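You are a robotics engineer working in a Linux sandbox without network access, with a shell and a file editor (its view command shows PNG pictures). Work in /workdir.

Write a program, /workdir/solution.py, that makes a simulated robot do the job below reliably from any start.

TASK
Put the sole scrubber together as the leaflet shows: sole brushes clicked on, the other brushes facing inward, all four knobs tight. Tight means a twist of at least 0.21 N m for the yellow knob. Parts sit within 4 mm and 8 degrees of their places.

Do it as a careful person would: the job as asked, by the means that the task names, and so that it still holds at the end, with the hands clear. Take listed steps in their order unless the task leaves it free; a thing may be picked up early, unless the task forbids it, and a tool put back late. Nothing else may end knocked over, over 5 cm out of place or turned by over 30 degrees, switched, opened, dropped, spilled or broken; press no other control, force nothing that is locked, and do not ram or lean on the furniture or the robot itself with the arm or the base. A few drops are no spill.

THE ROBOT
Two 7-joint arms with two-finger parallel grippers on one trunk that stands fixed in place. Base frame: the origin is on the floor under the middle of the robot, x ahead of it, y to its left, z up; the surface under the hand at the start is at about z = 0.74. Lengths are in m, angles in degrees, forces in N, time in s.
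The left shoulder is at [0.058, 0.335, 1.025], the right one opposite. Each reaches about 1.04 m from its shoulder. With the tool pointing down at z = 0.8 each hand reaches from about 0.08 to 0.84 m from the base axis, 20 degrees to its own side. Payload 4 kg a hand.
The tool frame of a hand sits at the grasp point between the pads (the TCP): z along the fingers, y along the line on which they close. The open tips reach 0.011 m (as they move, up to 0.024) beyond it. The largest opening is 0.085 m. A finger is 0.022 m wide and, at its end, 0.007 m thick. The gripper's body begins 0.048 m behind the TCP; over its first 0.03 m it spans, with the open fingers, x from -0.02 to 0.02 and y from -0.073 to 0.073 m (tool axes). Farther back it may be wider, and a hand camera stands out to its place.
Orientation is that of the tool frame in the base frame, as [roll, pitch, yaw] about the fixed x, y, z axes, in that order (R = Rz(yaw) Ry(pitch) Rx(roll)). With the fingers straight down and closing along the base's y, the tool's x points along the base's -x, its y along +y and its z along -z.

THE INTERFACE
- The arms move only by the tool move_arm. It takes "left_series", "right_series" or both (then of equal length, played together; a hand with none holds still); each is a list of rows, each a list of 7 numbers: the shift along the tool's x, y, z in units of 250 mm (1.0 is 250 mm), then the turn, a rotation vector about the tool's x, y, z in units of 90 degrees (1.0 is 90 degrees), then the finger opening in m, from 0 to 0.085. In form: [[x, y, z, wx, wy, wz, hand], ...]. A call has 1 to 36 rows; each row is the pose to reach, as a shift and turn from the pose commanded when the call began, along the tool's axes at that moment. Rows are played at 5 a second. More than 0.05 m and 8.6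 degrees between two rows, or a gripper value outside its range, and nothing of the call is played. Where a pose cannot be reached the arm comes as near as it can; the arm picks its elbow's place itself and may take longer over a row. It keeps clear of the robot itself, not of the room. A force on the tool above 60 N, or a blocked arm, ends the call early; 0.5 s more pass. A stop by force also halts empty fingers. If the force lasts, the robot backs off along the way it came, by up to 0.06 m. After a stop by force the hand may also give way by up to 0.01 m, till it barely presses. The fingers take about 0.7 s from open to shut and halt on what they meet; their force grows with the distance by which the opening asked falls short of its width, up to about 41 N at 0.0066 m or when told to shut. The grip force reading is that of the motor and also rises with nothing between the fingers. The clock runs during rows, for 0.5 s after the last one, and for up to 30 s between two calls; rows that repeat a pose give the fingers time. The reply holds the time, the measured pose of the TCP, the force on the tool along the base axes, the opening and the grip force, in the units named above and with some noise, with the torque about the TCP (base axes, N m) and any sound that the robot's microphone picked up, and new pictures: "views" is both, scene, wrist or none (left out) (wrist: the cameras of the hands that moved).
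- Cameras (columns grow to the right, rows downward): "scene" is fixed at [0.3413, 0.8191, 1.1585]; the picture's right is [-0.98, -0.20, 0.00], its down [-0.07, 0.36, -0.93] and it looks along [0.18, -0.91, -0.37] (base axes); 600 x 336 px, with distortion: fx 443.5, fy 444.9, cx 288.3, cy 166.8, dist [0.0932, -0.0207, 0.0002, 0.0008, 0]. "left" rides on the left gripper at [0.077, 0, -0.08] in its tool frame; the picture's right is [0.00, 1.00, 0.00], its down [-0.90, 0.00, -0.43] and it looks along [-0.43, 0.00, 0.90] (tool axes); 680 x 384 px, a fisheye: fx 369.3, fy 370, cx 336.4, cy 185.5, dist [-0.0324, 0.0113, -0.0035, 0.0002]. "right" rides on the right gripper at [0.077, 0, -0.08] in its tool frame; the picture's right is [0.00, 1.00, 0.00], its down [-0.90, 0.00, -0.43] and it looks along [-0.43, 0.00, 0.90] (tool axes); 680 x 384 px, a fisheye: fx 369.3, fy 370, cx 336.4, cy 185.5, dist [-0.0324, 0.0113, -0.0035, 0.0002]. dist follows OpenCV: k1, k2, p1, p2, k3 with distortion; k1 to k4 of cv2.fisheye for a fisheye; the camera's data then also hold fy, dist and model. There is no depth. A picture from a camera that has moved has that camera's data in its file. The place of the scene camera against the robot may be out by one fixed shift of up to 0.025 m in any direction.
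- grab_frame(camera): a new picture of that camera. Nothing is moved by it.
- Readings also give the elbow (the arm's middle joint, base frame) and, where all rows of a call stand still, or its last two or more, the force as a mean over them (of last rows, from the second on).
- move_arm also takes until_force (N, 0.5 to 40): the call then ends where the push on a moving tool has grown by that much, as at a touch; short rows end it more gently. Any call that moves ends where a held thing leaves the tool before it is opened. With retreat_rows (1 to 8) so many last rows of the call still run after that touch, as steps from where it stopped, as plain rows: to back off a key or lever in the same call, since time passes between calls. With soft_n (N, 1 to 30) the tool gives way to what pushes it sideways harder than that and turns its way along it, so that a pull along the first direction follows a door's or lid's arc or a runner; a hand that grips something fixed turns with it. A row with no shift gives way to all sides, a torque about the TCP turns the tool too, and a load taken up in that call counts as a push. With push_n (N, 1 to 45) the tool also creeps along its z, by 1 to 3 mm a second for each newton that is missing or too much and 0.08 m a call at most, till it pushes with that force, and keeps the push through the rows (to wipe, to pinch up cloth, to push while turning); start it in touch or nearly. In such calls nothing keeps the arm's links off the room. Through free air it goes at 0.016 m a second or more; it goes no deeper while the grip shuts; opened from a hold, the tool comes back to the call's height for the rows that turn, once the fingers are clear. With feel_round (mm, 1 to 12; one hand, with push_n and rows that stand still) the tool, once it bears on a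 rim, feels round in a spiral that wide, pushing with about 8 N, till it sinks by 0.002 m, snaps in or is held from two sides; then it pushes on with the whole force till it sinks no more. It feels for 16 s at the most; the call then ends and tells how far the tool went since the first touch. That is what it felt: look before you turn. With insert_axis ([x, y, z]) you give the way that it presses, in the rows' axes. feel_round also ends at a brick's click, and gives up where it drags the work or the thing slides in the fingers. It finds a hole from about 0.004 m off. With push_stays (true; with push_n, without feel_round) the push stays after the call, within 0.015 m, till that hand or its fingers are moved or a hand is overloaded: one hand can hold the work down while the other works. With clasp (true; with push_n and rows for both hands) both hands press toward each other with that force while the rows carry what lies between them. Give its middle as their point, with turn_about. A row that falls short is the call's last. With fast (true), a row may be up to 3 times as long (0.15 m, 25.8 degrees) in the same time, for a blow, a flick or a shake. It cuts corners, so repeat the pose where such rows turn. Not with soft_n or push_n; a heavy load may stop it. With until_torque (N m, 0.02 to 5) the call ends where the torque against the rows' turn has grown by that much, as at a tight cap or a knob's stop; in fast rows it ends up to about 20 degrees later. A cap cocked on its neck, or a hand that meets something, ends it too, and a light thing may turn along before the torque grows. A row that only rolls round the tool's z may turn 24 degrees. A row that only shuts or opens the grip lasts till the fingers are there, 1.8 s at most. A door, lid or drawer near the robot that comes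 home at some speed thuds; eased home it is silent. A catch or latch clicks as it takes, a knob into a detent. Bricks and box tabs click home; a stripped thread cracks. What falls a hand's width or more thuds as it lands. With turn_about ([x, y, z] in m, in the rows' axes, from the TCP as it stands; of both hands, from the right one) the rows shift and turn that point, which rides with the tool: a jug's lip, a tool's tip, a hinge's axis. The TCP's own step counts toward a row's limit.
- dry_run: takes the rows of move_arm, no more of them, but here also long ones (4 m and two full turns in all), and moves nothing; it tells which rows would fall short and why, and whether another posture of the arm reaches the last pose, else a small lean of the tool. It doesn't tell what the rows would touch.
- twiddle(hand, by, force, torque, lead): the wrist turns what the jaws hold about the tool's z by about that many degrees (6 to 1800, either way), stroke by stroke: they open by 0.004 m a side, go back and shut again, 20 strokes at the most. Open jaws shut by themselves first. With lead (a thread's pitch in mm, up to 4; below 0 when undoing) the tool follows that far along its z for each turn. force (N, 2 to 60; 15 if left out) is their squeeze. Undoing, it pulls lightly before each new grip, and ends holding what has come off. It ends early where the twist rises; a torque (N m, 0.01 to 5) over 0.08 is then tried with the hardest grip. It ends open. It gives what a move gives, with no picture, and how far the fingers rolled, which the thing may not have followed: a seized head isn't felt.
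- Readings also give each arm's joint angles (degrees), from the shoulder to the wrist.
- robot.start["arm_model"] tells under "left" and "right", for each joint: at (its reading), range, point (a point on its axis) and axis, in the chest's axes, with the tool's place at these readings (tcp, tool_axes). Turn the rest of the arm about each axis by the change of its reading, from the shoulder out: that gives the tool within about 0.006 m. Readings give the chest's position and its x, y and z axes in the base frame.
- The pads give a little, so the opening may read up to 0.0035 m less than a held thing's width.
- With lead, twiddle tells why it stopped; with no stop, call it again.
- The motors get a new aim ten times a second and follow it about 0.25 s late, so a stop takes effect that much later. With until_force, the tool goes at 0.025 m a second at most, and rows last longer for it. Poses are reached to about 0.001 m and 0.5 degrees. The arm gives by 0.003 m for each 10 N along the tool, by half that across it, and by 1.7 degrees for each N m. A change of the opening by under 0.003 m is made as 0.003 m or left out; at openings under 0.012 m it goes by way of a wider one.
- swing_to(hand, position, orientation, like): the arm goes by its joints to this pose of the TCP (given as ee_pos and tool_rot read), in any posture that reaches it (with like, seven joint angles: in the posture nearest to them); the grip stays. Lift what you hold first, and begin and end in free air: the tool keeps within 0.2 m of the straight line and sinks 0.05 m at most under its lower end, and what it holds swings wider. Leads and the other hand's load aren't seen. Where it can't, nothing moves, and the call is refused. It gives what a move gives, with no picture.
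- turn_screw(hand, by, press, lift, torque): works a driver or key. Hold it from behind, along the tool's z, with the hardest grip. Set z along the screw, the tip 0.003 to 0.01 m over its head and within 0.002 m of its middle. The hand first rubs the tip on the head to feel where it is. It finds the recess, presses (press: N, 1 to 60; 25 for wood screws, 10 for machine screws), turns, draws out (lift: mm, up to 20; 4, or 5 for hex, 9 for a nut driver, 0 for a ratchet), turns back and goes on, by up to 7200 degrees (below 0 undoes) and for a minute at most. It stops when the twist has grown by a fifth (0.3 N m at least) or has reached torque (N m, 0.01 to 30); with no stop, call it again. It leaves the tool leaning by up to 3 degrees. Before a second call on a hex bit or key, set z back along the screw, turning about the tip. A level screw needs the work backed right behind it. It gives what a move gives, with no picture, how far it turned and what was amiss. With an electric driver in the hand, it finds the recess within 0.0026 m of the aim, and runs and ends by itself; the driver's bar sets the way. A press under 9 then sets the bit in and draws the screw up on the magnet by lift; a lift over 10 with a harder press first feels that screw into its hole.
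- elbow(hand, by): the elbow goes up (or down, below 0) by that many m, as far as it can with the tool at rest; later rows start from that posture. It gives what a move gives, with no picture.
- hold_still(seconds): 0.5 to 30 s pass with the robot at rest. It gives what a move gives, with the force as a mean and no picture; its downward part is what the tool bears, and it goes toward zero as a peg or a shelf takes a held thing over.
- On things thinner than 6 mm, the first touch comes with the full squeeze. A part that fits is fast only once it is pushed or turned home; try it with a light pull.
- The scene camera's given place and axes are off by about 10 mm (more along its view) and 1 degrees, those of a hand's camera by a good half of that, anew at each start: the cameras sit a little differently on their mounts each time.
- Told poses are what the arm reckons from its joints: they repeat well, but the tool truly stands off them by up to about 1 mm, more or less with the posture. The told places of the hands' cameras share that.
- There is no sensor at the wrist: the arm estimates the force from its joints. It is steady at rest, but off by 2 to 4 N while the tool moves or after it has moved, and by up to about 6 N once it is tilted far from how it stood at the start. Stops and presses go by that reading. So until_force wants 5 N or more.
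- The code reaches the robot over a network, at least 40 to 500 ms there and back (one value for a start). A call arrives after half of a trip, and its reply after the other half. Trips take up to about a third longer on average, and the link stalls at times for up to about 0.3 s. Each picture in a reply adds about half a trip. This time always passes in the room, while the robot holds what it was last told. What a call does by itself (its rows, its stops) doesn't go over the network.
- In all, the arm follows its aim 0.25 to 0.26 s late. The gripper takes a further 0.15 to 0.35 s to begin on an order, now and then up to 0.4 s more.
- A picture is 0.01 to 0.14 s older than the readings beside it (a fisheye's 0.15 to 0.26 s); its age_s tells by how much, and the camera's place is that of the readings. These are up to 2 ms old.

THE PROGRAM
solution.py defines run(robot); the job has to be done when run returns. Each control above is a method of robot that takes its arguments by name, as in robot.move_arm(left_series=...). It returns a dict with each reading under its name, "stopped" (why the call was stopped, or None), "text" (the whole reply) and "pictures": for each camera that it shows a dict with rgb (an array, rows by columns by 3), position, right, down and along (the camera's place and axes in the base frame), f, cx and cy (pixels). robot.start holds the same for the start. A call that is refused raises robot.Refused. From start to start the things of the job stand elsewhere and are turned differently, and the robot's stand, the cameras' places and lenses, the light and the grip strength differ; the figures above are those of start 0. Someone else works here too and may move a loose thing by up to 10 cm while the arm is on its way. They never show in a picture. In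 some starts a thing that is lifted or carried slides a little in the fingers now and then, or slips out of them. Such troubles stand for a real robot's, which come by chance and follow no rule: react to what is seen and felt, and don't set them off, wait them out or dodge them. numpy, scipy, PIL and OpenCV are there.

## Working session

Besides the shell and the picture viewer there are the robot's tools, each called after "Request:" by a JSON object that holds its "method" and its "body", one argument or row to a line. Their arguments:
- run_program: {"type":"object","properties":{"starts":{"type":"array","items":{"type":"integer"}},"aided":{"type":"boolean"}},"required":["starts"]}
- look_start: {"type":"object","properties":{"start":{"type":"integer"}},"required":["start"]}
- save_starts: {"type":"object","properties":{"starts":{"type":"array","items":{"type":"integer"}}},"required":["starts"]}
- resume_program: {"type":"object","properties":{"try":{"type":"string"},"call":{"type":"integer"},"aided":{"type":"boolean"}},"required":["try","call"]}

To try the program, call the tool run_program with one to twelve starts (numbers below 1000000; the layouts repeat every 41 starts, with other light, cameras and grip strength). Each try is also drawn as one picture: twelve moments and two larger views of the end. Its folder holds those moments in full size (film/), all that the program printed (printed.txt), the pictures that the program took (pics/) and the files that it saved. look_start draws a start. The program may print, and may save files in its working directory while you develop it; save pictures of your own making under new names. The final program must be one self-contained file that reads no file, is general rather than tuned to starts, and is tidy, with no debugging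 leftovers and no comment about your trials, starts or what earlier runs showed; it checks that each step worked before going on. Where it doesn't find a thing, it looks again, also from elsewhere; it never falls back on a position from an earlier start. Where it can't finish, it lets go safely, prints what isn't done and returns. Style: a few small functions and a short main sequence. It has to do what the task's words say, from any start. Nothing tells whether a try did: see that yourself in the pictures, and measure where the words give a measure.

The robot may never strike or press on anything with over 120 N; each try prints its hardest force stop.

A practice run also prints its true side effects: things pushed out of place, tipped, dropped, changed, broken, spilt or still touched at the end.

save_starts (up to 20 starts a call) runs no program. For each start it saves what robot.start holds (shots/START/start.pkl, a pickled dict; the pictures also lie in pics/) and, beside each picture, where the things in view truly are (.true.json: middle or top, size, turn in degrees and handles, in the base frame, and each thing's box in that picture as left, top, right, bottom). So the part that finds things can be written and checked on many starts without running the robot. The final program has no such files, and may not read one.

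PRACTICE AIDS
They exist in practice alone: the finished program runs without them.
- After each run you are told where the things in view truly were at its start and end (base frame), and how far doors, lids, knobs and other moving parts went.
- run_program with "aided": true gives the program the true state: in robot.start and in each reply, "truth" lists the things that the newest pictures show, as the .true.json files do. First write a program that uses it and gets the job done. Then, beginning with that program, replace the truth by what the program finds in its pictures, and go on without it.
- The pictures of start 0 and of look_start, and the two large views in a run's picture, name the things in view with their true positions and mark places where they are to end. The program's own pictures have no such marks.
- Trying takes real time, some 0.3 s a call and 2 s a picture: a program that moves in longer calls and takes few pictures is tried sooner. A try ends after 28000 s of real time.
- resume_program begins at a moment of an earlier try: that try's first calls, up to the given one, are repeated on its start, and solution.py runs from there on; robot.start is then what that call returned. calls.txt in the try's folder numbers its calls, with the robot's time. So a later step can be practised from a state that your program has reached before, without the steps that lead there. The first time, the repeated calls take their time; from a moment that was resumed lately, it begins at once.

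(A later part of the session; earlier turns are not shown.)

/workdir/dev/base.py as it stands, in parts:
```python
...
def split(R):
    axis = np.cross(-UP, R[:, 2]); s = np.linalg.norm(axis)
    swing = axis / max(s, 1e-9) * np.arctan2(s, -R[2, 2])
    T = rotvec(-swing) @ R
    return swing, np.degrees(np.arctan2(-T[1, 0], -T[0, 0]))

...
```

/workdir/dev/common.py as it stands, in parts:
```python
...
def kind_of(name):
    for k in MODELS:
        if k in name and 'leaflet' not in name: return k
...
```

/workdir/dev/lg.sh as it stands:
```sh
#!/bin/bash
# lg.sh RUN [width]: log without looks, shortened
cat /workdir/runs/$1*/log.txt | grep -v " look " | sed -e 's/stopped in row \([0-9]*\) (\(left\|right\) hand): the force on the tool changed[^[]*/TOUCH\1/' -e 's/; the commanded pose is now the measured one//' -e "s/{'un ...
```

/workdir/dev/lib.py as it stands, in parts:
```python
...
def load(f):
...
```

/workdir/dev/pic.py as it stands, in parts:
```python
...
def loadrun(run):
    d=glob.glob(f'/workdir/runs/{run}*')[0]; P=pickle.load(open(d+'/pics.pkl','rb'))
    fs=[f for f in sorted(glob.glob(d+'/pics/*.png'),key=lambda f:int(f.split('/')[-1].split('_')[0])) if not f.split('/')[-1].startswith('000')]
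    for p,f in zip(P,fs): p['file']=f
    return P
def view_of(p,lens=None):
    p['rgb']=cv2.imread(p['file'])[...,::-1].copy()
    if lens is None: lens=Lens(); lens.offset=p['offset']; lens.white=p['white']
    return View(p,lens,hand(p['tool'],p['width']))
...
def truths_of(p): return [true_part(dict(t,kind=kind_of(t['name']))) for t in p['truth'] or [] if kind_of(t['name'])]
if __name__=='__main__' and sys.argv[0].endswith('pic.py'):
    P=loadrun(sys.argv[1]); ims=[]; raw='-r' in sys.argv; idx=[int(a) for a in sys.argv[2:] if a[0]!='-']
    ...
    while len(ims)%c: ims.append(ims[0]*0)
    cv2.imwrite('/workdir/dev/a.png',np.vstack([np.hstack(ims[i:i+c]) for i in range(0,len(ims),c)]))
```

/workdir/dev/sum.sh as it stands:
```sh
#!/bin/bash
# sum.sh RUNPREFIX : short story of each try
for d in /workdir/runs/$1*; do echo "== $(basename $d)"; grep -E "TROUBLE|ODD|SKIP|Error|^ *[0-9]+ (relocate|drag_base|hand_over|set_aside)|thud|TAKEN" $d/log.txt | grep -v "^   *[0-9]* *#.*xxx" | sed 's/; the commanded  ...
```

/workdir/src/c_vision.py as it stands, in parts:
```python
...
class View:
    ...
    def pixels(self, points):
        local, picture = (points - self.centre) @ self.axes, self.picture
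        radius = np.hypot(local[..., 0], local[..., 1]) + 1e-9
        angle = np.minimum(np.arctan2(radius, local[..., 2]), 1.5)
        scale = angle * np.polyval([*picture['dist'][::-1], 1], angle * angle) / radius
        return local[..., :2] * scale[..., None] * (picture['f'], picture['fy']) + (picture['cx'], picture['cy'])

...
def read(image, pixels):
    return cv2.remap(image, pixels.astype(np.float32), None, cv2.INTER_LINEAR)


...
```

Request:
{"method": "run_program", "body": {
  "starts": [2,8,12,16],
  "aided": true
}}

```text
start 2: the program ran to its end; ended at 400 s after 172 calls; force stops 0; side effects: sc knob0 on the floor; picture: runs/027_start2/film.png
truly, at the start (base frame, m): scrubber base middle [0.595, -0.077, 0.792], turned -91.0 degrees; red toe brush middle [0.389, -0.04, 0.756], turned 80.0 degrees; blue side brush middle [0.629, -0.25, 0.76], turned -97.0 degrees; blue side brush middle [0.671, -0.346, 0.76], turned 86.0 degrees; spacer sleeve middle [0.538, 0.08, 0.759], turned 144.0 degrees; spacer sleeve middle [0.389, 0.044, 0.759], turned 61.0 degrees; spacer sleeve middle [0.415, -0.144, 0.759], turned 16.0 degrees; spacer sleeve middle [0.518, -0.348, 0.759], turned -43.0 degrees; black sole brush middle [0.648, 0.101, 0.758], turned -92.0 degrees; cream sole brush middle [0.632, 0.249, 0.758], turned -91.0 degrees; black sole brush middle [0.657, 0.158, 0.758], turned -95.0 degrees; yellow knob middle [0.466, 0.075, 0.75], turned -6.0 degrees; yellow knob middle [0.413, 0.099, 0.75], turned -168.0 degrees; yellow knob middle [0.423, -0.235, 0.75], turned 118.0 degrees; yellow knob middle [0.483, -0.256, 0.75], turned 133.0 degrees; lace spool middle [0.535, -0.54, 0.752], turned 90.0 degrees
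truly, at the end (base frame, m): scrubber base middle [0.595, -0.077, 0.792], turned -91.0 degrees; red toe brush middle [0.38, -0.037, 0.755], turned 79.0 degrees; blue side brush middle [0.628, -0.248, 0.76], turned -96.0 degrees; blue side brush middle [0.642, -0.296, 0.765], turned 165.0 degrees; spacer sleeve middle [0.555, 0.109, 0.75], turned -156.0 degrees; spacer sleeve middle [0.389, 0.044, 0.759], turned 61.0 degrees; spacer sleeve middle [0.403, -0.099, 0.75], turned -72.0 degrees; spacer sleeve middle [0.518, -0.348, 0.759], turned -43.0 degrees; black sole brush middle [0.562, 0.051, 0.769], turned -129.0 degrees; cream sole brush middle [0.64, 0.302, 0.754], turned 94.0 degrees; black sole brush middle [0.657, 0.158, 0.758], turned -95.0 degrees; yellow knob middle [0.413, 0.099, 0.75], turned -168.0 degrees; yellow knob middle [0.419, -0.237, 0.75], turned 117.0 degrees; yellow knob middle [0.381, -0.135, 0.754], turned 164.0 degrees; sole scrubber leaflet middle [0.86, -0.008, 0.873], turned -90.0 degrees; brown carton right bottom flap middle [0.458, 0.57, 0.744], turned to -0.0 degrees (shut 90.0, open 0.0)
truly, parts that move: brown carton right bottom flap turns from 90 (shut) to 0 (open) degrees: -0 at the start, -0 to -0 on the way, -0 at the end; brown carton back bottom flap turns from 90 (shut) to 0 (open) degrees: 0 at the start, 0 to 0 on the way, 0 at the end

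start 8: the program ran to its end; ended at 369 s after 160 calls; force stops 0; side effects: sc side1 was dropped, not set down; sc sole1 was dropped, not set down; sc toe was dropped, not set down; sc sole0 was dropped, not set down; picture: runs/027_start8/film.png
truly, at the start (base frame, m): scrubber base middle [0.622, 0.035, 0.792], turned -98.0 degrees; red toe brush middle [0.504, 0.265, 0.786], turned -90.0 degrees; blue side brush middle [0.63, -0.144, 0.76], turned -98.0 degrees; blue side brush middle [0.692, -0.281, 0.76], turned -122.0 degrees; spacer sleeve middle [0.468, 0.16, 0.759], turned -92.0 degrees; spacer sleeve middle [0.428, 0.189, 0.759], turned 56.0 degrees; spacer sleeve middle [0.423, -0.263, 0.759], turned -28.0 degrees; spacer sleeve middle [0.434, 0.014, 0.759], turned 65.0 degrees; black sole brush middle [0.661, 0.197, 0.758], turned -92.0 degrees; cream sole brush middle [0.754, 0.339, 0.758], turned 80.0 degrees; black sole brush middle [0.676, 0.271, 0.758], turned -94.0 degrees; yellow knob middle [0.366, 0.238, 0.75], turned 54.0 degrees; yellow knob middle [0.433, 0.249, 0.75], turned -155.0 degrees; yellow knob middle [0.412, -0.112, 0.75], turned 51.0 degrees; yellow knob middle [0.451, 0.073, 0.75], turned 123.0 degrees; red tape gun middle [0.547, 0.474, 0.769], turned 10.0 degrees
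truly, at the end (base frame, m): scrubber base middle [0.622, 0.035, 0.792], turned -98.0 degrees; red toe brush middle [0.491, 0.293, 0.798], turned -87.0 degrees; blue side brush middle [0.63, -0.14, 0.76], turned -95.0 degrees; blue side brush middle [0.729, -0.233, 0.765], turned 30.0 degrees; spacer sleeve middle [0.437, 0.142, 0.75], turned -62.0 degrees; spacer sleeve middle [0.428, 0.189, 0.759], turned 56.0 degrees; spacer sleeve middle [0.486, -0.259, 0.75], turned 125.0 degrees; spacer sleeve middle [0.434, 0.014, 0.759], turned 65.0 degrees; black sole brush middle [0.654, 0.167, 0.761], turned 82.0 degrees; cream sole brush middle [0.731, 0.442, 0.758], turned 123.0 degrees; black sole brush middle [0.676, 0.271, 0.758], turned -94.0 degrees; yellow knob middle [0.365, 0.237, 0.75], turned 54.0 degrees; yellow knob middle [0.397, 0.344, 0.75], turned 46.0 degrees; yellow knob middle [0.412, -0.112, 0.75], turned 51.0 degrees; yellow knob middle [0.473, 0.069, 0.754], turned 50.0 degrees; sole scrubber leaflet middle [0.916, -0.04, 0.873], turned -91.0 degrees

start 12: the program ran to its end; ended at 391 s after 159 calls; force stops 0; side effects: sc spacer2 on the floor; sc knob2 on the floor; sc sole1 was dropped, not set down; sc toe was dropped, not set down; sc side1 was dropped, not set down; picture: runs/027_start12/film.png
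truly, at the start (base frame, m): scrubber base middle [0.678, 0.03, 0.792], turned -90.0 degrees; red toe brush middle [0.604, 0.265, 0.786], turned -90.0 degrees; blue side brush middle [0.745, -0.15, 0.76], turned -104.0 degrees; blue side brush middle [0.598, -0.293, 0.76], turned 19.0 degrees; spacer sleeve middle [0.493, 0.316, 0.759], turned -98.0 degrees; spacer sleeve middle [0.496, 0.247, 0.759], turned 174.0 degrees; spacer sleeve middle [0.453, -0.001, 0.759], turned -100.0 degrees; spacer sleeve middle [0.507, -0.096, 0.759], turned 117.0 degrees; black sole brush middle [0.73, 0.186, 0.758], turned -93.0 degrees; cream sole brush middle [0.809, 0.329, 0.758], turned 90.0 degrees; black sole brush middle [0.782, 0.255, 0.758], turned -94.0 degrees; yellow knob middle [0.526, 0.134, 0.75], turned -153.0 degrees; yellow knob middle [0.665, 0.239, 0.75], turned -7.0 degrees; yellow knob middle [0.492, -0.172, 0.75], turned -117.0 degrees; yellow knob middle [0.494, -0.228, 0.75], turned 87.0 degrees; red tape gun middle [0.647, 0.474, 0.769], turned 10.0 degrees
truly, at the end (base frame, m): scrubber base middle [0.678, 0.03, 0.792], turned -90.0 degrees; red toe brush middle [0.678, 0.306, 0.774], turned -14.0 degrees; blue side brush middle [0.745, -0.15, 0.76], turned -104.0 degrees; blue side brush middle [0.631, -0.283, 0.765], turned -40.0 degrees; spacer sleeve middle [0.493, 0.316, 0.759], turned -98.0 degrees; spacer sleeve middle [0.496, 0.252, 0.759], turned 165.0 degrees; spacer sleeve middle [0.47, 0.002, 0.75], turned -4.0 degrees; black sole brush middle [0.66, 0.199, 0.754], turned 103.0 degrees; cream sole brush middle [0.8, 0.327, 0.758], turned 89.0 degrees; black sole brush middle [0.783, 0.256, 0.758], turned -94.0 degrees; yellow knob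 middle [0.454, 0.344, 0.75], turned 94.0 degrees; yellow knob middle [0.665, 0.239, 0.75], turned -7.0 degrees; yellow knob middle [0.494, -0.228, 0.75], turned 87.0 degrees; lace spool middle [0.635, -0.44, 0.752], turned 90.0 degrees; sole scrubber leaflet middle [0.998, 0.053, 0.873], turned -95.0 degrees; lace spool middle [0.72, -0.44, 0.752], turned 90.0 degrees
truly, parts that move: brown carton right bottom flap turns from 90 (shut) to 0 (open) degrees: -0 at the start, -0 to -0 on the way, -0 at the end

start 16: the program ran to its end; ended at 398 s after 172 calls; force stops 0; side effects: sc sole1 was dropped, not set down; sc toe was dropped, not set down; sc sole2 was dropped, not set down; sc side1 was dropped, not set down; picture: runs/027_start16/film.png
truly, at the start (base frame, m): scrubber base middle [0.578, 0.03, 0.792], turned -90.0 degrees; red toe brush middle [0.427, 0.257, 0.756], turned -27.0 degrees; blue side brush middle [0.659, -0.149, 0.76], turned 104.0 degrees; blue side brush middle [0.643, -0.286, 0.76], turned 167.0 degrees; spacer sleeve middle [0.408, -0.098, 0.759], turned 13.0 degrees; spacer sleeve middle [0.434, 0.148, 0.759], turned 38.0 degrees; spacer sleeve middle [0.436, 0.037, 0.759], turned 102.0 degrees; spacer sleeve middle [0.525, -0.226, 0.759], turned -129.0 degrees; black sole brush middle [0.638, 0.195, 0.758], turned -92.0 degrees; cream sole brush middle [0.773, 0.296, 0.758], turned 120.0 degrees; black sole brush middle [0.722, 0.087, 0.758], turned 1.0 degrees; yellow knob middle [0.627, 0.257, 0.75], turned -121.0 degrees; yellow knob middle [0.433, 0.342, 0.75], turned 139.0 degrees; yellow knob middle [0.405, -0.15, 0.75], turned 165.0 degrees; yellow knob middle [0.398, -0.224, 0.75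], turned 52.0 degrees; red tape gun middle [0.547, 0.474, 0.769], turned 10.0 degrees
truly, at the end (base frame, m): scrubber base middle [0.578, 0.03, 0.792], turned -90.0 degrees; red toe brush middle [0.412, 0.265, 0.756], turned 9.0 degrees; blue side brush middle [0.659, -0.149, 0.76], turned 104.0 degrees; blue side brush middle [0.645, -0.301, 0.76], turned 154.0 degrees; spacer sleeve middle [0.465, -0.108, 0.75], turned -83.0 degrees; spacer sleeve middle [0.434, 0.148, 0.759], turned 38.0 degrees; spacer sleeve middle [0.436, 0.037, 0.759], turned 102.0 degrees; spacer sleeve middle [0.515, -0.191, 0.75], turned 173.0 degrees; black sole brush middle [0.638, 0.195, 0.758], turned -92.0 degrees; cream sole brush middle [0.785, 0.275, 0.754], turned -79.0 degrees; black sole brush middle [0.754, 0.086, 0.754], turned 175.0 degrees; yellow knob middle [0.696, 0.224, 0.75], turned -83.0 degrees; yellow knob middle [0.371, 0.438, 0.75], turned -53.0 degrees; yellow knob middle [0.405, -0.15, 0.75], turned 165.0 degrees; yellow knob middle [0.398, -0.224, 0.75], turned 52.0 degrees; sole scrubber leaflet middle [0.876, -0.035, 0.873], turned -97.0 degrees
```

```bash
cd /workdir; dev/sum.sh 027 130 | grep -v "thud"
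```

```text
== 027_start12
 ODD red toe brush [0.678, 0.306, 0.774] yaw -14.0 tilt 90 size [0.09, 0.032, 0.085] 
 ODD blue side brush [0.631, -0.283, 0.765] yaw -40.0 tilt 90 size [0.05, 0.148, 0.04] 
 ODD spacer sleeve [0.769, 0.406, 0.01] yaw -51.0 tilt 90 size [0.021, 0.02, 0.039] 
 ODD spacer sleeve [0.47, 0.002, 0.75] yaw -4.0 tilt 90 size [0.021, 0.02, 0.039] 
 ODD black sole brush [0.66, 0.199, 0.754] yaw 103.0 tilt 96 size [0.028, 0.15, 0.036] 
 ODD yellow knob [0.454, 0.344, 0.75] yaw 94.0 tilt 180 size [0.033, 0.029, 0.02] 
 ODD yellow knob [0.48, -0.355, 0.014] yaw 49.0 tilt 63 size [0.033, 0.029, 0.02]
== 027_start16
        ODD red toe brush [0.427, 0.257, 0.756] yaw -27.0 tilt 90
 ODD red toe brush [0.412, 0.265, 0.756] yaw 9.0 tilt 90 size [0.09, 0.032, 0.085] 
 ODD spacer sleeve [0.465, -0.108, 0.75] yaw -83.0 tilt 90 size [0.021, 0.02, 0.039] 
 ODD spacer sleeve [0.515, -0.191, 0.75] yaw 173.0 tilt 90 size [0.021, 0.02, 0.039] 
 ODD cream sole brush [0.785, 0.275, 0.754] yaw -79.0 tilt 96 size [0.028, 0.15, 0.036] 
 ODD black sole brush [0.754, 0.086, 0.754] yaw 175.0 tilt 96 size [0.028, 0.15, 0.036] 
 ODD yellow knob [0.696, 0.224, 0.75] yaw -83.0 tilt 180 size [0.033, 0.029, 0.02]
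== 027_start2
        ODD red toe brush [0.389, -0.04, 0.756] yaw 80.0 tilt 90
   272 TROUBLE the toe brush is not in the fingers as it should be
 ODD red toe brush [0.38, -0.037, 0.755] yaw 79.0 tilt 67 size [0.09, 0.032, 0.085] 
 ODD blue side brush [0.642, -0.296, 0.765] yaw 165.0 tilt 90 size [0.05, 0.148, 0.04] 
 ODD spacer sleeve [0.555, 0.109, 0.75] yaw -156.0 tilt 90 size [0.021, 0.02, 0.039] 
 ODD spacer sleeve [0.403, -0.099, 0.75] yaw -72.0 tilt 90 size [0.021, 0.02, 0.039] 
 ODD black sole brush [0.562, 0.051, 0.769] yaw -129.0 tilt 12 size [0.028, 0.15, 0.036] 
 ODD cream sole brush [0.64, 0.302, 0.754] yaw 94.0 tilt 96 size [0.028, 0.15, 0.036] 
 ODD yellow knob [0.354, 0.333, 0.014] yaw 165.0 tilt 90 size [0.033, 0.029, 0.02] 
 ODD yellow knob [0.381, -0.135, 0.754] yaw 164.0 tilt 90 size [0.033, 0.029, 0.02]
== 027_start8
 ODD red toe brush [0.491, 0.293, 0.798] yaw -87.0 tilt 19 size [0.09, 0.032, 0.085] 
 ODD blue side brush [0.729, -0.233, 0.765] yaw 30.0 tilt 90 size [0.05, 0.148, 0.04] 
 ODD spacer sleeve [0.437, 0.142, 0.75] yaw -62.0 tilt 90 size [0.021, 0.02, 0.039] 
 ODD spacer sleeve [0.486, -0.259, 0.75] yaw 125.0 tilt 90 size [0.021, 0.02, 0.039] 
 ODD black sole brush [0.654, 0.167, 0.761] yaw 82.0 tilt 108 size [0.028, 0.15, 0.036] 
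 ODD yellow knob [0.473, 0.069, 0.754] yaw 50.0 tilt 90 size [0.033, 0.029, 0.02]
```

```bash
cd /workdir && cat dev/lib.py; python3 - <<'EOF'
import pickle
for s in (2,8,12,16):
    P=pickle.load(open(f'/workdir/runs/027_start{s}/pics.pkl','rb')); print(s,len(P))
EOF
python3 dev/pic.py 027_start16 -r 24 25 28 29 2>&1 | tail -3
```

```text
import glob,pickle,time,sys
exec(''.join(open(f).read() for f in sorted(glob.glob('/workdir/src/[a-y]_*.py'))))
exec(open('/workdir/dev/common.py').read())
def load(f):
    D=pickle.load(open(f,'rb')); L={s:Lens() for s in('left','right')}; V=[]; T=[]
    for d in D:
        v=View(d,L[d['side']],hand(pose(d['p'],Rotation.from_euler('xyz',d['rpy'],degrees=True).as_matrix()),d.get('opening',0.085))); v.side=d['side']; v.tag=d['tag']; V.append(v)
        for t in d['truth']:
            k=kind_of(t['name'])
            if k and not any(o['kind']==k and np.linalg.norm(np.array(o['centre'])-t['centre'])<.01 for o in T): T.append(dict(t,kind=k))
    return V,L,T
2 42
8 40
12 40
16 42
```

```bash
cd /workdir && cat > dev/crops.py <<'EOF'
# crops.py RUN.. : for each toppled thing, crops of the 4 most fitting of the last 16 pictures
exec(open('/workdir/dev/pic.py').read().split("if __name__")[0])
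rows=[]
for run in sys.argv[2:]:
    P=loadrun(run)[-16:]; V=[view_of(p) for p in P]; T=[]
    for p in P[::-1]:
        for t in p['truth'] or []:
            k=kind_of(t['name'])
            if k and t['tilt']>8 and t['centre'][2]>.7 and any(w in k for w in sys.argv[1].split(',')) and not any(o['name']==t['name'] and norm(np.array(o['centre'])-t['centre'])<.012 for o in T): T.append(t)
    for t in T:
        c=np.array(t['centre']); r=max(t['size'])*.6+.008; ims=[]
        def ok(v):
            u=v.pixels(c); return 30<u[0]<650 and 20<u[1]<364 and v.free[int(u[1]),int(u[0])]==1
        for v in sorted(filter(ok,V),key=lambda v:norm(v.centre-c))[:4]:
            u=v.pixels(c); h=r/norm(v.centre-c)*370; s=110/h
            ims.append(cv2.warpAffine(v.picture['rgb'][...,::-1],np.array([[s,0,110-s*u[0]],[0,s,110-s*u[1]]]),(220,220),flags=cv2.INTER_CUBIC))
        while len(ims)<4: ims.append(np.zeros((220,220,3),np.uint8))
        row=np.hstack(ims); cv2.putText(row,'%s %s t%s y%s'%(run[4:],t['name'],t['tilt'],t['yaw']),(3,12),0,.4,(0,0,255),1); rows.append(row)
if len(rows)>4:
    if len(rows)%2: rows.append(rows[0]*0)
    rows=[np.hstack(rows[i:i+2]) for i in range(0,len(rows),2)]
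cv2.imwrite('/workdir/dev/a.png',np.vstack(rows))
EOF
python3 dev/crops.py sole 027_start2 027_start8 027_start12 027_start16 && cp dev/a.png dev/b.png && python3 dev/crops.py sleeve,knob 027_start2 027_start8 027_start12 027_start16
```

```text
(no output)
```

View /workdir/dev/b.png

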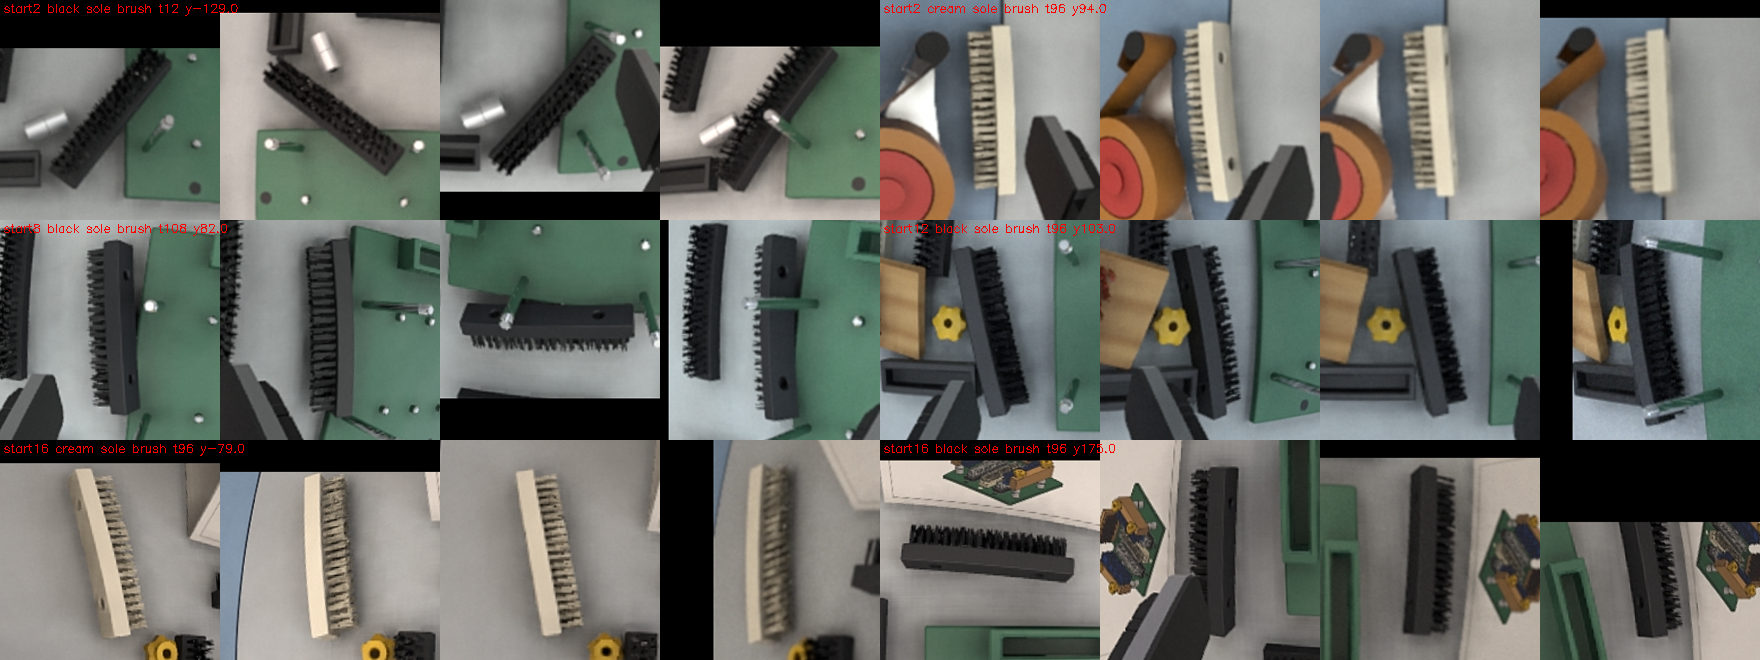

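View /workdir/dev/a.png

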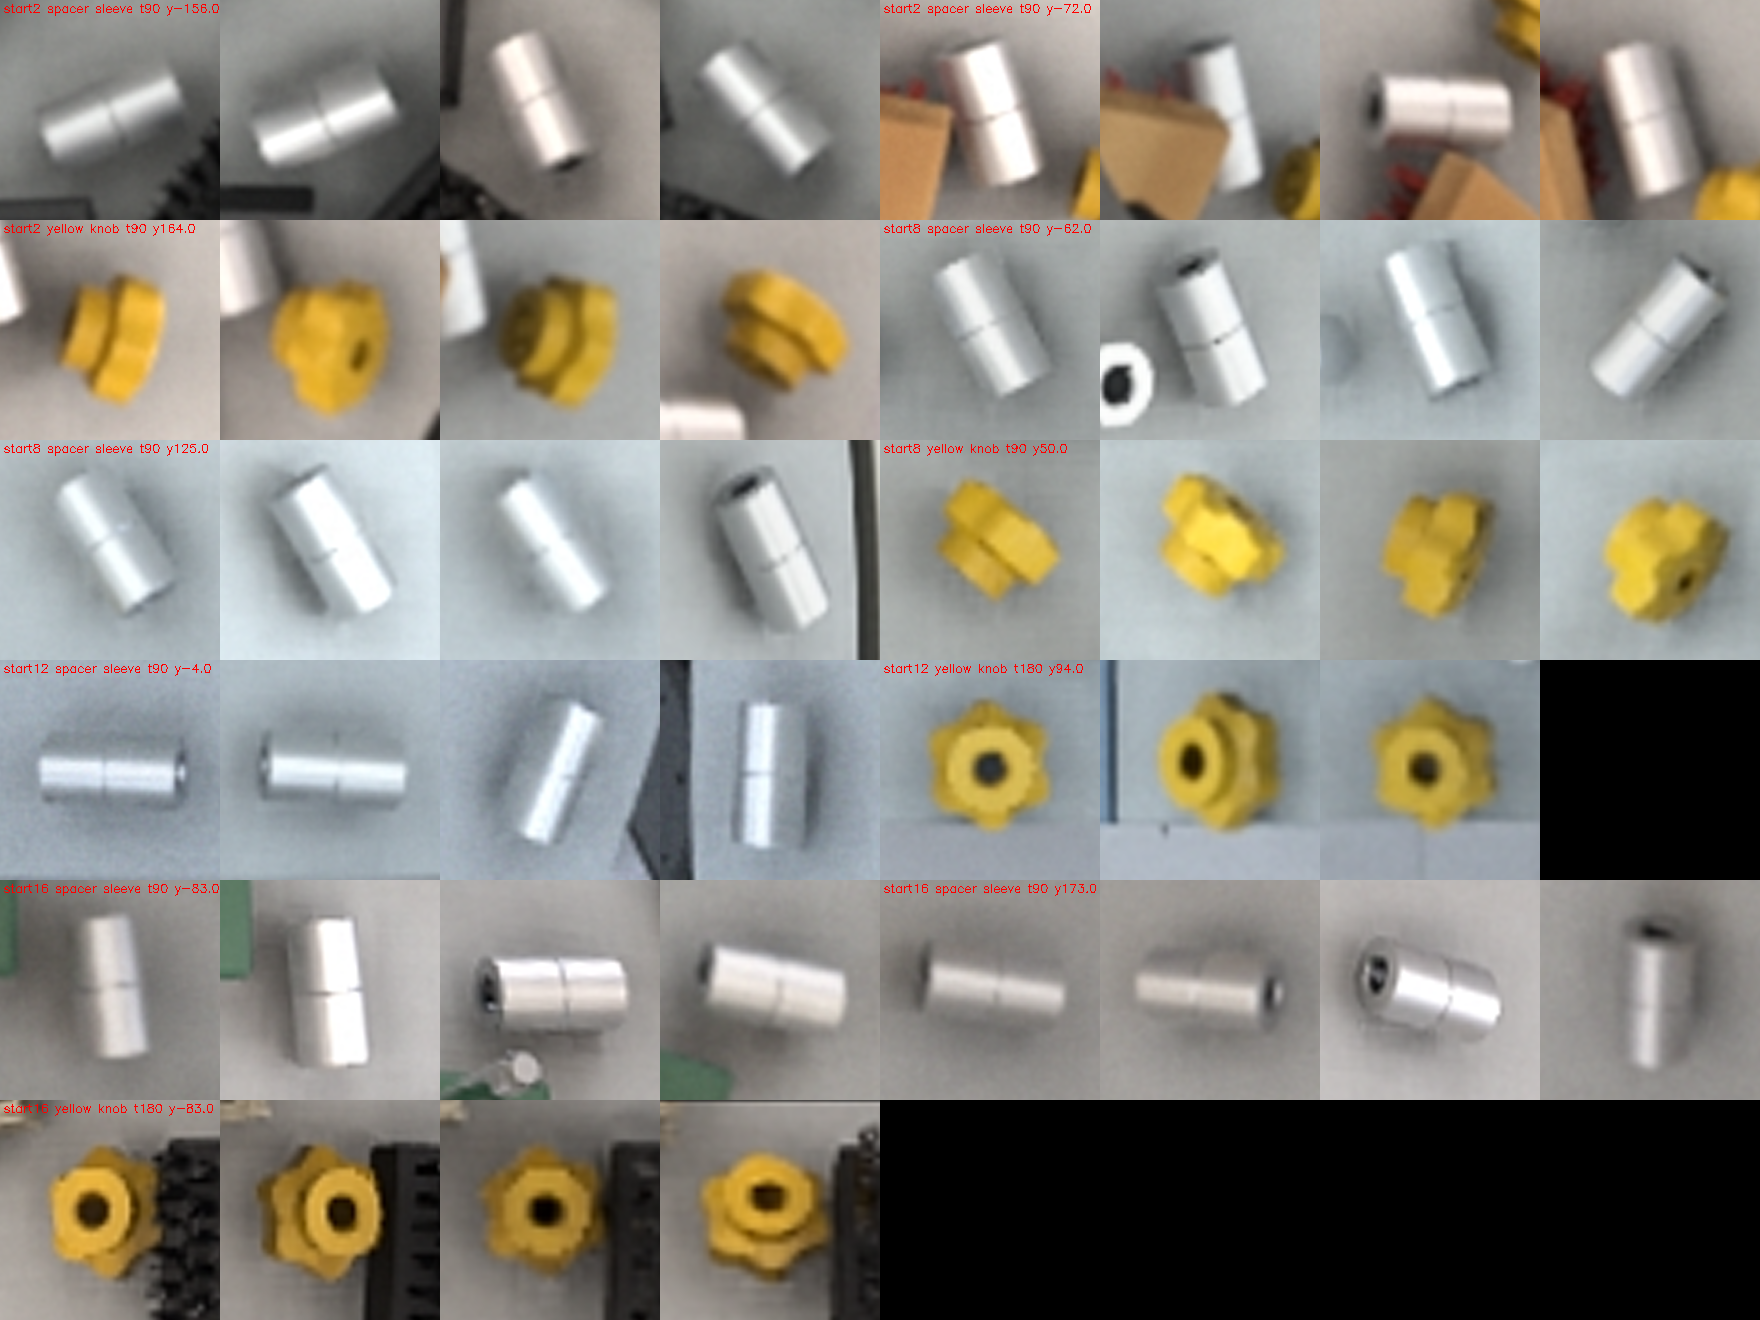

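```bash
cd /workdir && python3 dev/crops.py side,toe 027_start2 027_start8 027_start12 027_start16
```

```text
(no output)
```

View /workdir/dev/a.png

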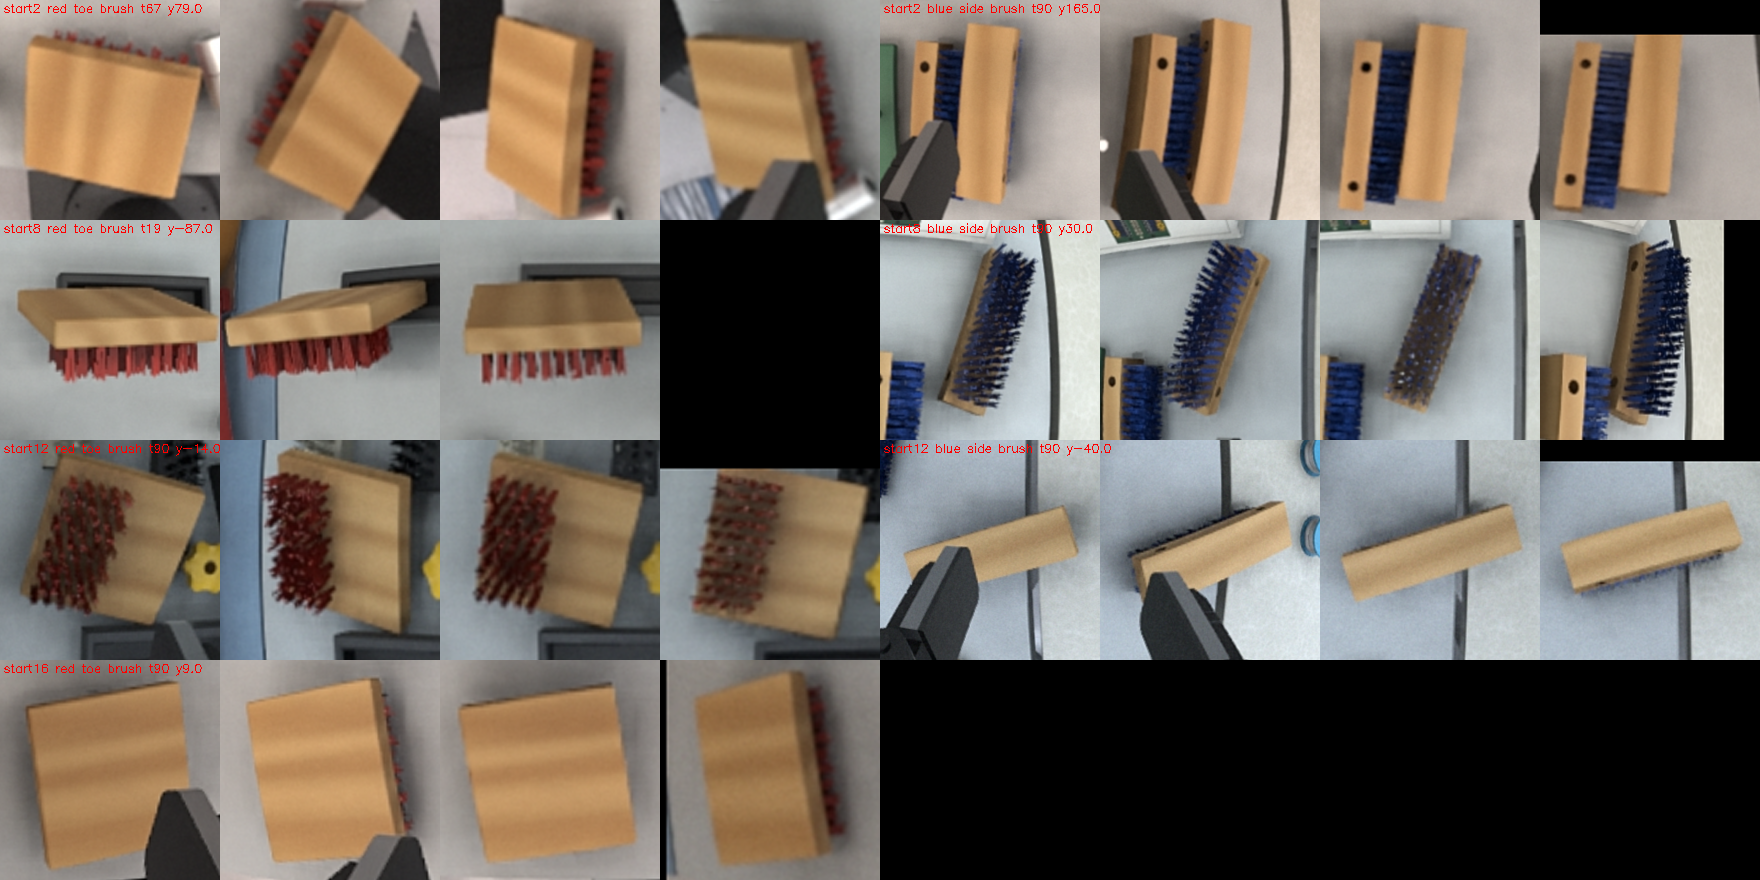

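```bash
cd /workdir && dev/lg.sh 024_start14 150 | awk '$1>=195 && $1<=345' | grep -vE "swing" | head -70; echo ======; dev/lg.sh 027_start2 150 | awk '$1>=245 && $1<=273'
```

```text
 195 #68 l uf38 [0.5929, 0.0679, 0.7809] [-178, 0, -87] w 0.0077 F [20, 4, 0] 
 197 #69 l uf38 [0.5753, 0.0614, 0.7812] [-179, 0, -88] w 0.0077 F [20, 8, 1] 
 198 #70 l [0.5752, 0.0612, 0.7813] [-180, 0, -88] w 0.0276 F [2, -1, 1] 
 200 #71 l [0.5645, 0.0539, 0.8787] [178, 0, -88] w 0.0276 F [-1, -1, 1] 
 201 #72 l [0.576, 0.0619, 0.8805] [-180, 0, -88] w 0.0276 F [-1, -2, -1] 
 203 #73 l [0.5751, 0.0609, 0.9532] [-180, 0, -88] w 0.0276 F [0, 1, -1] 
 203 CHECK base moved 0.6 0.1,0.1,2.2 y0 t1 m0.86/192
 203 fill_next_seat
 203 CHOSE cream sole brush [0.801 0.369 0.756] left pitch 10 cost 1.6 
 203 pick cream sole brush
 205 #75 l [0.575, 0.0609, 0.9527] [-180, 0, -88] w 0.0384 F [0, 1, -1] 
 209 CHECK cream sole brush moved 1.2 -0.0,1.3,0.0 y-0 t0 m0.92/95
 211 #78 l [0.7898, 0.3687, 0.8223] [-180, -10, -2] w 0.0384 F [1, -1, 0] 
 211 CHECK cream sole brush moved 0.4 -0.2,1.7,0.0 y-0 t0 m0.91/199
 213 #80 l [0.7927, 0.3708, 0.8072] [-180, -10, -2] w 0.0384 F [0, -1, 0] 
 215 #81 l uf6 [0.7994, 0.3693, 0.7684] [180, -10, -2] w 0.0384 F [1, -1, 1] 
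 217 #82 l [0.7995, 0.3691, 0.7673] [180, -10, -2] w 0.0281 F [1, -1, 1] 
 218 #83 l [0.7996, 0.369, 0.8855] [180, -10, -2] w 0.0281 F [1, -1, -1] 
 220 #84 l [0.7936, 0.3686, 0.9569] [180, -10, -2] w 0.0281 F [0, 0, -1] 
 220 mount cream sole brush
 223 CHECK base moved 2.1 -1.3,1.5,2.2 y0 t1 m0.97/158
 224 #87 l [0.6173, 0.0643, 0.8845] [-180, -11, 3] w 0.0281 F [-1, -2, 0] 
 226 #88 l [0.6159, 0.0652, 0.8041] [-180, -11, 3] w 0.0281 F [0, 0, 1] 
 226 INHAND before 0.2,0.3,2.8 y0 t-3 m0.91/199 | seen 0.4,0.3,2.9 y0 t-3 m0.86/70 0.0 
 226 CHECK base moved 0.3 -1.4,1.8,2.2 y0 t1 m0.85/241
 227 #90 l [0.6165, 0.0649, 0.8008] [-180, -11, 3] w 0.0281 F [1, 0, 2] 
 227 insert left
 229 #91 l uf6 [0.6179, 0.0642, 0.7851] [-180, -10, 4] w 0.0281 F [-2, 0, 1] TOUCH7
 247 #92 l {'push_n': 30, 'feel_round': 5} [0.6179, 0.0642, 0.7848] [180, -11, 3] w 0.0281 F [2, -2, 4] ['the left tool went since the first touch: [-
 248 #93 l [0.6143, 0.0658, 0.8011] [-180, -10, 3] w 0.0281 F [1, -1, -1] 
 249 #94 l [0.6171, 0.0656, 0.8045] [-180, -10, 3] w 0.0281 F [0, -2, -2] 
 249 INHAND before 0.4,0.8,2.2 y0 t0 m0.91/199 | seen -0.2,0.7,2.1 y0 t0 m0.57/68 0.0 
 249 CHECK base moved 0.5 -1.4,2.3,2.2 y0 t1 m0.80/240
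 250 #96 l [0.6166, 0.065, 0.8001] [180, -11, 3] w 0.0281 F [0, -3, -2] 
 250 insert left
 252 #97 l uf6 [0.6176, 0.0646, 0.785] [180, -11, 3] w 0.0281 F [3, -3, 1] TOUCH6
 262 #98 l {'push_n': 30, 'feel_round': 5} [0.6183, 0.0639, 0.7838] [-180, -10, 4] w 0.0281 F [1, -2, -1] stopped in row 4 (left hand): it sank and be
 263 #99 l [0.6182, 0.064, 0.7836] [-180, -10, 4] w 0.0377 F [0, -2, 0] 
 264 #100 l [0.6189, 0.0637, 0.8812] [-180, -10, 4] w 0.0377 F [-1, 0, 0] 
 266 #101 l [0.6189, 0.0636, 0.9533] [-180, -10, 4] w 0.0377 F [0, -2, -2] 
 266 fill_next_seat
 266 CHOSE black sole brush [0.771 0.31 0.756] left pitch 10 cost 1.3 
 266 pick black sole brush
 270 CHECK black sole brush moved 1.0 0.5,1.6,0.0 y1 t0 m0.87/94
 273 #104 l [0.7602, 0.3085, 0.8225] [180, -10, 10] w 0.0377 F [0, 0, 1] 
 273 CHECK black sole brush moved 0.4 0.1,1.5,0.0 y0 t0 m0.80/191
 275 #106 l [0.7614, 0.3099, 0.807] [-180, -10, 9] w 0.0377 F [0, 1, 0] 
 278 #107 l uf6 [0.7693, 0.3096, 0.7675] [180, -10, 9] w 0.0377 F [-1, -1, 2] 
 279 #108 l [0.7691, 0.3096, 0.7678] [180, -10, 9] w 0.0281 F [-2, -2, 3] 
 281 #109 l [0.7695, 0.3097, 0.8844] [180, -10, 9] w 0.0281 F [0, -2, 0] 
 282 #110 l [0.769, 0.3098, 0.9582] [180, -10, 9] w 0.0281 F [0, 0, 0] 
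 282 mount black sole brush
 284 CHECK base moved 2.6 0.4,0.4,2.2 y-0 t1 m1.00/178
 286 #113 l [0.6208, 0.0167, 0.8855] [-180, -10, 2] w 0.0281 F [2, -1, 0] 
 288 #114 l [0.6206, 0.0163, 0.8052] [180, -10, 3] w 0.0281 F [1, -1, 1] 
 288 INHAND before 1.0,0.4,0.5 y-0 t0 m0.80/191 | seen 0.9,0.4,0.4 y-0 t0 m0.67/42 0.0 
 288 CHECK base moved 0.3 0.4,0.1,2.2 y-0 t1 m0.87/267
 289 #116 l [0.6194, 0.0164, 0.8] [-180, -11, 2] w 0.0281 F [2, -1, 2] 
 289 insert left
 291 #117 l uf6 [0.6206, 0.0172, 0.783] [-180, -11, 2] w 0.0281 F [0, -2, 3] TOUCH7
 308 #118 l {'push_n': 30, 'feel_round': 5} [0.6214, 0.0175, 0.7827] [180, -11, 4] w 0.0281 F [1, -2, 3] ['the left tool went since the first touch: [
 309 #119 l [0.6191, 0.0187, 0.8011] [-180, -10, 3] w 0.0281 F [-1, -2, -2] 
 310 #120 l [0.6203, 0.0157, 0.8054] [-180, -11, 2] w 0.0281 F [0, -2, -1] 
 310 INHAND before 0.7,0.8,-0.3 y1 t-0 m0.80/191 | seen -0.2,0.8,-0.5 y1 t-0 m0.81/42 0.0 
 310 CHECK base moved 0.2 0.4,0.3,2.2 y-0 t1 m0.91/268
 312 #122 l [0.6204, 0.0171, 0.8003] [-180, -11, 2] w 0.0281 F [-1, -2, 1] 
 312 insert left
 314 #123 l uf6 [0.6213, 0.0171, 0.7877] [-180, -11, 3] w 0.0281 F [1, -1, 0] TOUCH6
 332 #124 l {'push_n': 30, 'feel_round': 5} [0.6223, 0.0171, 0.7826] [-180, -11, 4] w 0.0281 F [1, -5, 5] ['the left tool went since the first touch: 
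 333 #125 l [0.6201, 0.0201, 0.8018] [-180, -11, 3] w 0.0281 F [0, 0, -2] 
======
 247 #103 l [0.6474, 0.109, 0.9009] [120, 0, -2] w 0.0281 F [0, 3, 2] 
 249 #104 l [0.6469, 0.1087, 0.9009] [120, 0, -2] w 0.0847 F [0, 4, 2] 
 250 #105 l [0.6469, 0.1089, 0.9074] [120, 0, -2] w 0.0847 F [-1, 3, 0] 
 251 #106 l [0.647, 0.1089, 0.9803] [120, 0, -2] w 0.0847 F [-1, 2, 1] 
 251 pick toe brush
 256 #107 swing l [0.39, -0.0408, 0.9423] [179, 1, -100] w 0.0847 F [1, 0, -1] 
 256 CHECK toe brush moved 1.1 -0.9,0.0,-1.1 y179 t-0 m1.00/98
 258 #109 l [0.3881, -0.0398, 0.8276] [180, 0, -100] w 0.0847 F [1, -1, 0] 
 258 CHECK toe brush moved 0.9 -1.2,0.8,-1.1 y180 t-1 m1.00/196
 260 #111 l [0.3881, -0.0385, 0.8131] [179, 0, -101] w 0.0847 F [2, 0, 0] 
 260 straddle left toe brush
 261 #112 l [0.3954, -0.0411, 0.8004] [170, 0, -100] w 0.0847 F [1, 1, 0] 
 263 #113 l uf6 [0.3956, -0.0402, 0.7835] [170, 0, -100] w 0.0847 F [1, 0, 0] 
 265 #114 l [0.387, -0.0394, 0.7848] [169, 0, -100] w 0.0847 F [1, -1, 0] 
 269 #115 l uf15 [0.3828, -0.0382, 0.7777] [179, 0, -100] w 0.0847 F [0, 1, 1] 
 271 #116 l uf15 [0.3828, -0.0382, 0.7729] [179, 0, -100] w 0.0847 F [0, 0, 1] 
 272 #117 l [0.3825, -0.0384, 0.7727] [180, 0, -100] w 0.0727 F [1, 0, 0] 
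 272 TROUBLE the toe brush is not in the fingers as it should be
 273 #118 l [0.3825, -0.0383, 0.7727] [180, 0, -100] w 0.0847 F [1, 0, 0] 
```

```bash
cd /workdir && dev/sum.sh 024_start5 130; dev/sum.sh 024_start13 130; for s in 5 13; do dev/lg.sh 024_start$s 150 | grep -B5 -A1 "not where it was" | head -16; done; dev/lg.sh 024_start9 | grep -B4 "no way there"
```

```text
== 024_start5
    61 relocate sleeve base
    94 set_aside left base
   109 drag_base
   221 TROUBLE the black sole brush is not where it was
   277 TROUBLE no black sole brush can be gripped where it is
   394 TROUBLE no black sole brush can be gripped where it is
   478 set_aside left base
   507 set_aside left base
   536 set_aside left base
   564 set_aside left base
   593 set_aside left base
   622 set_aside left base
   738 INHAND before -1.3,3.7,1.6 y-0 t-14 m0.82/255 | seen -1.3,-1.1,1.1 y-1 t-5 m0.58/101 10.2 TAKEN
== 024_start13
        ODD red toe brush [0.595, 0.089, 0.757] yaw 7.0 tilt 92
   144 TROUBLE the black sole brush is not where it was
        ODD red toe brush [0.595, 0.089, 0.757] yaw 7.0 tilt 92
   338 hand_over left
   375 INHAND before -0.8,-0.4,1.5 y0 t-3 m0.89/392 | seen -0.9,1.4,0.1 y0 t-1 m0.63/117 2.0 TAKEN
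   782 set_aside right base
 214 CHOSE black sole brush [0.769 0.278 0.756] left pitch 0 cost 1.4 
 214 pick black sole brush
 218 #85 swing l [0.7392, 0.2806, 0.9522] [180, 0, -5] w 0.0375 F [0, 0, 0] 
 218 CHECK black sole brush moved 5.1 3.6,-0.4,0.0 y0 t0 m0.96/76
 221 #87 l [0.7613, 0.2787, 0.8212] [-180, 0, -6] w 0.0375 F [0, 2, 0] 
 221 TROUBLE the black sole brush is not where it was
 221 CHECK black sole brush moved 0.5 -32.9,-58.5,0.0 y3 t0 m0.45/164
 137 CHOSE black sole brush [0.689 0.155 0.756] left pitch 0 cost 0.8 
 137 pick black sole brush
 141 #47 swing l [0.6886, 0.1552, 0.952] [180, 0, 2] w 0.0376 F [1, 0, 2] 
 141 CHECK black sole brush moved 1.2 1.2,1.1,0.0 y0 t0 m0.73/104
 144 #49 l [0.6895, 0.156, 0.8218] [180, 0, 2] w 0.0376 F [0, 0, 2] 
 144 TROUBLE the black sole brush is not where it was
 144 CHECK black sole brush moved 0.0 -47.8,-31.9,0.0 y-3 t0 m0.36/213
 246 #98 l [0.4438, 0.1017, 0.7721] [180, 0, -80] w 0.0853 F [0, 0, 1] 
 248 #99 l [0.4432, 0.1021, 0.8906] [180, 0, -80] w 0.0853 F [1, 2, -2] 
 250 #100 l [0.4429, 0.1022, 0.9635] [180, 0, -80] w 0.0853 F [1, 2, -3] 
 250 hand_over left
 250 TROUBLE swing_to was refused: it found no way there; nothing moved
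```

```bash
cd /workdir && cat dev/t9.py dev/t11.py; ls data | head -40; python3 dev/pic.py 027_start2 -r 8 9
```

```text
exec(open('dev/lib.py').read())
COUNT={SIDE:2,TOE:1,KNOB:4,BLACK:2,HOLDER:1,CREAM:1,SLEEVE:4}
for f in sys.argv[1:] or sorted(glob.glob('data/s*.pkl')):
    V,L,T=load(f); V=[v for v in V if v.tag=='survey']; t0=time.time()
    rough=next(sightings(BASE,np.eye(3),V)); o=[]
    for side in L:
        b=calibrate(L[side],[v for v in V if v.side==side],rough); o.append(err(b,T))
    known=[b]
    for k in COUNT:
        F=find(k,COUNT[k],V,known); known+=F
        if len(F)<COUNT[k]: o.append('MISSING '+k)
    for side in L: fit([p for p in known if p.kind in(BASE,KNOB,SLEEVE,SIDE)],[v for v in V if v.side==side],known,(4,3),L[side])
    fit(known,V,known,(4,3))
    print(f,*o,'%.1fs'%(time.time()-t0))
    print('   ',' '.join('%s:%.1f/%.2f'%(p.kind[:3],norm(error(p,T)[0]),p.match) for p in known),'| toe',[err(p,T) for p in known if p.kind==TOE],[(p.middle.round(3),round(heading(p.frame[:3,0]))) for p in known if p.kind==HOLDER])
exec(open('dev/lib.py').read())
sys.path.insert(0,'dev'); from truth import things as TT
class Fake:
    start={s+k:v for s in('left','right') for k,v in(('_tool_rot',[180,0,0]),('_ee_pos',[.5,0,1]),('_grip_width',.085))}|{'text':''}
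arms=[Arm(Fake,s) for s in('left','right')]
for s in map(int,sys.argv[1:]) if sys.argv[1:] else range(30):
    t0=time.time(); P=[true_part(dict(t,kind=kind_of(t['name']))) for t in TT(s) if kind_of(t['name'])]
    base=[p for p in P if p.kind==BASE][0]; loose=[p for p in P if p is not base]; o=[]
    if not within_reach(arms,base):
        sh=base_shift(arms,base,[]); base.frame=shifted(base.frame,sh); o.append('PULL %s inway %s'%(sh[:2],[p.kind for p in loose if base.distance(p.skin)<.015]))
    th=[base]+loose+[Part(s.kind,base.frame@s.frame) for s in LEAFLET[:3]]
    p=[p for p in loose if p.kind==TOE][0]; puts=list(seat_ways(arms,LEAFLET[3],base,th)); picks=list(pick_ways(arms,p,th))
    h=same_hand(picks,puts) or two_hands(picks,puts)
    o.append('toe(t%d) '%tilt(p.frame)+('%s w%.3f x%.3f>%s p%d x%.3f c%.1f'%(h[1].arm.side[0],h[1].grip.width,h[1].grip.frame[0,3],h[2].arm.side[0],180-tilt(h[2].grip.frame)+.5,h[2].grip.frame[0,3],h[0]) if h else 'NONE %d %d'%(len(picks),len(puts))))
    o.append([p.kind for p in loose if not any(pick_ways(arms,p,th))])
    print(s,*o,'%.0fs'%(time.time()-t0))
s1.pkl
s13.pkl
s14.pkl
s19.pkl
s23.pkl
s3.pkl
s41.pkl
s5.pkl
s57.pkl
s7.pkl
s9.pkl
```

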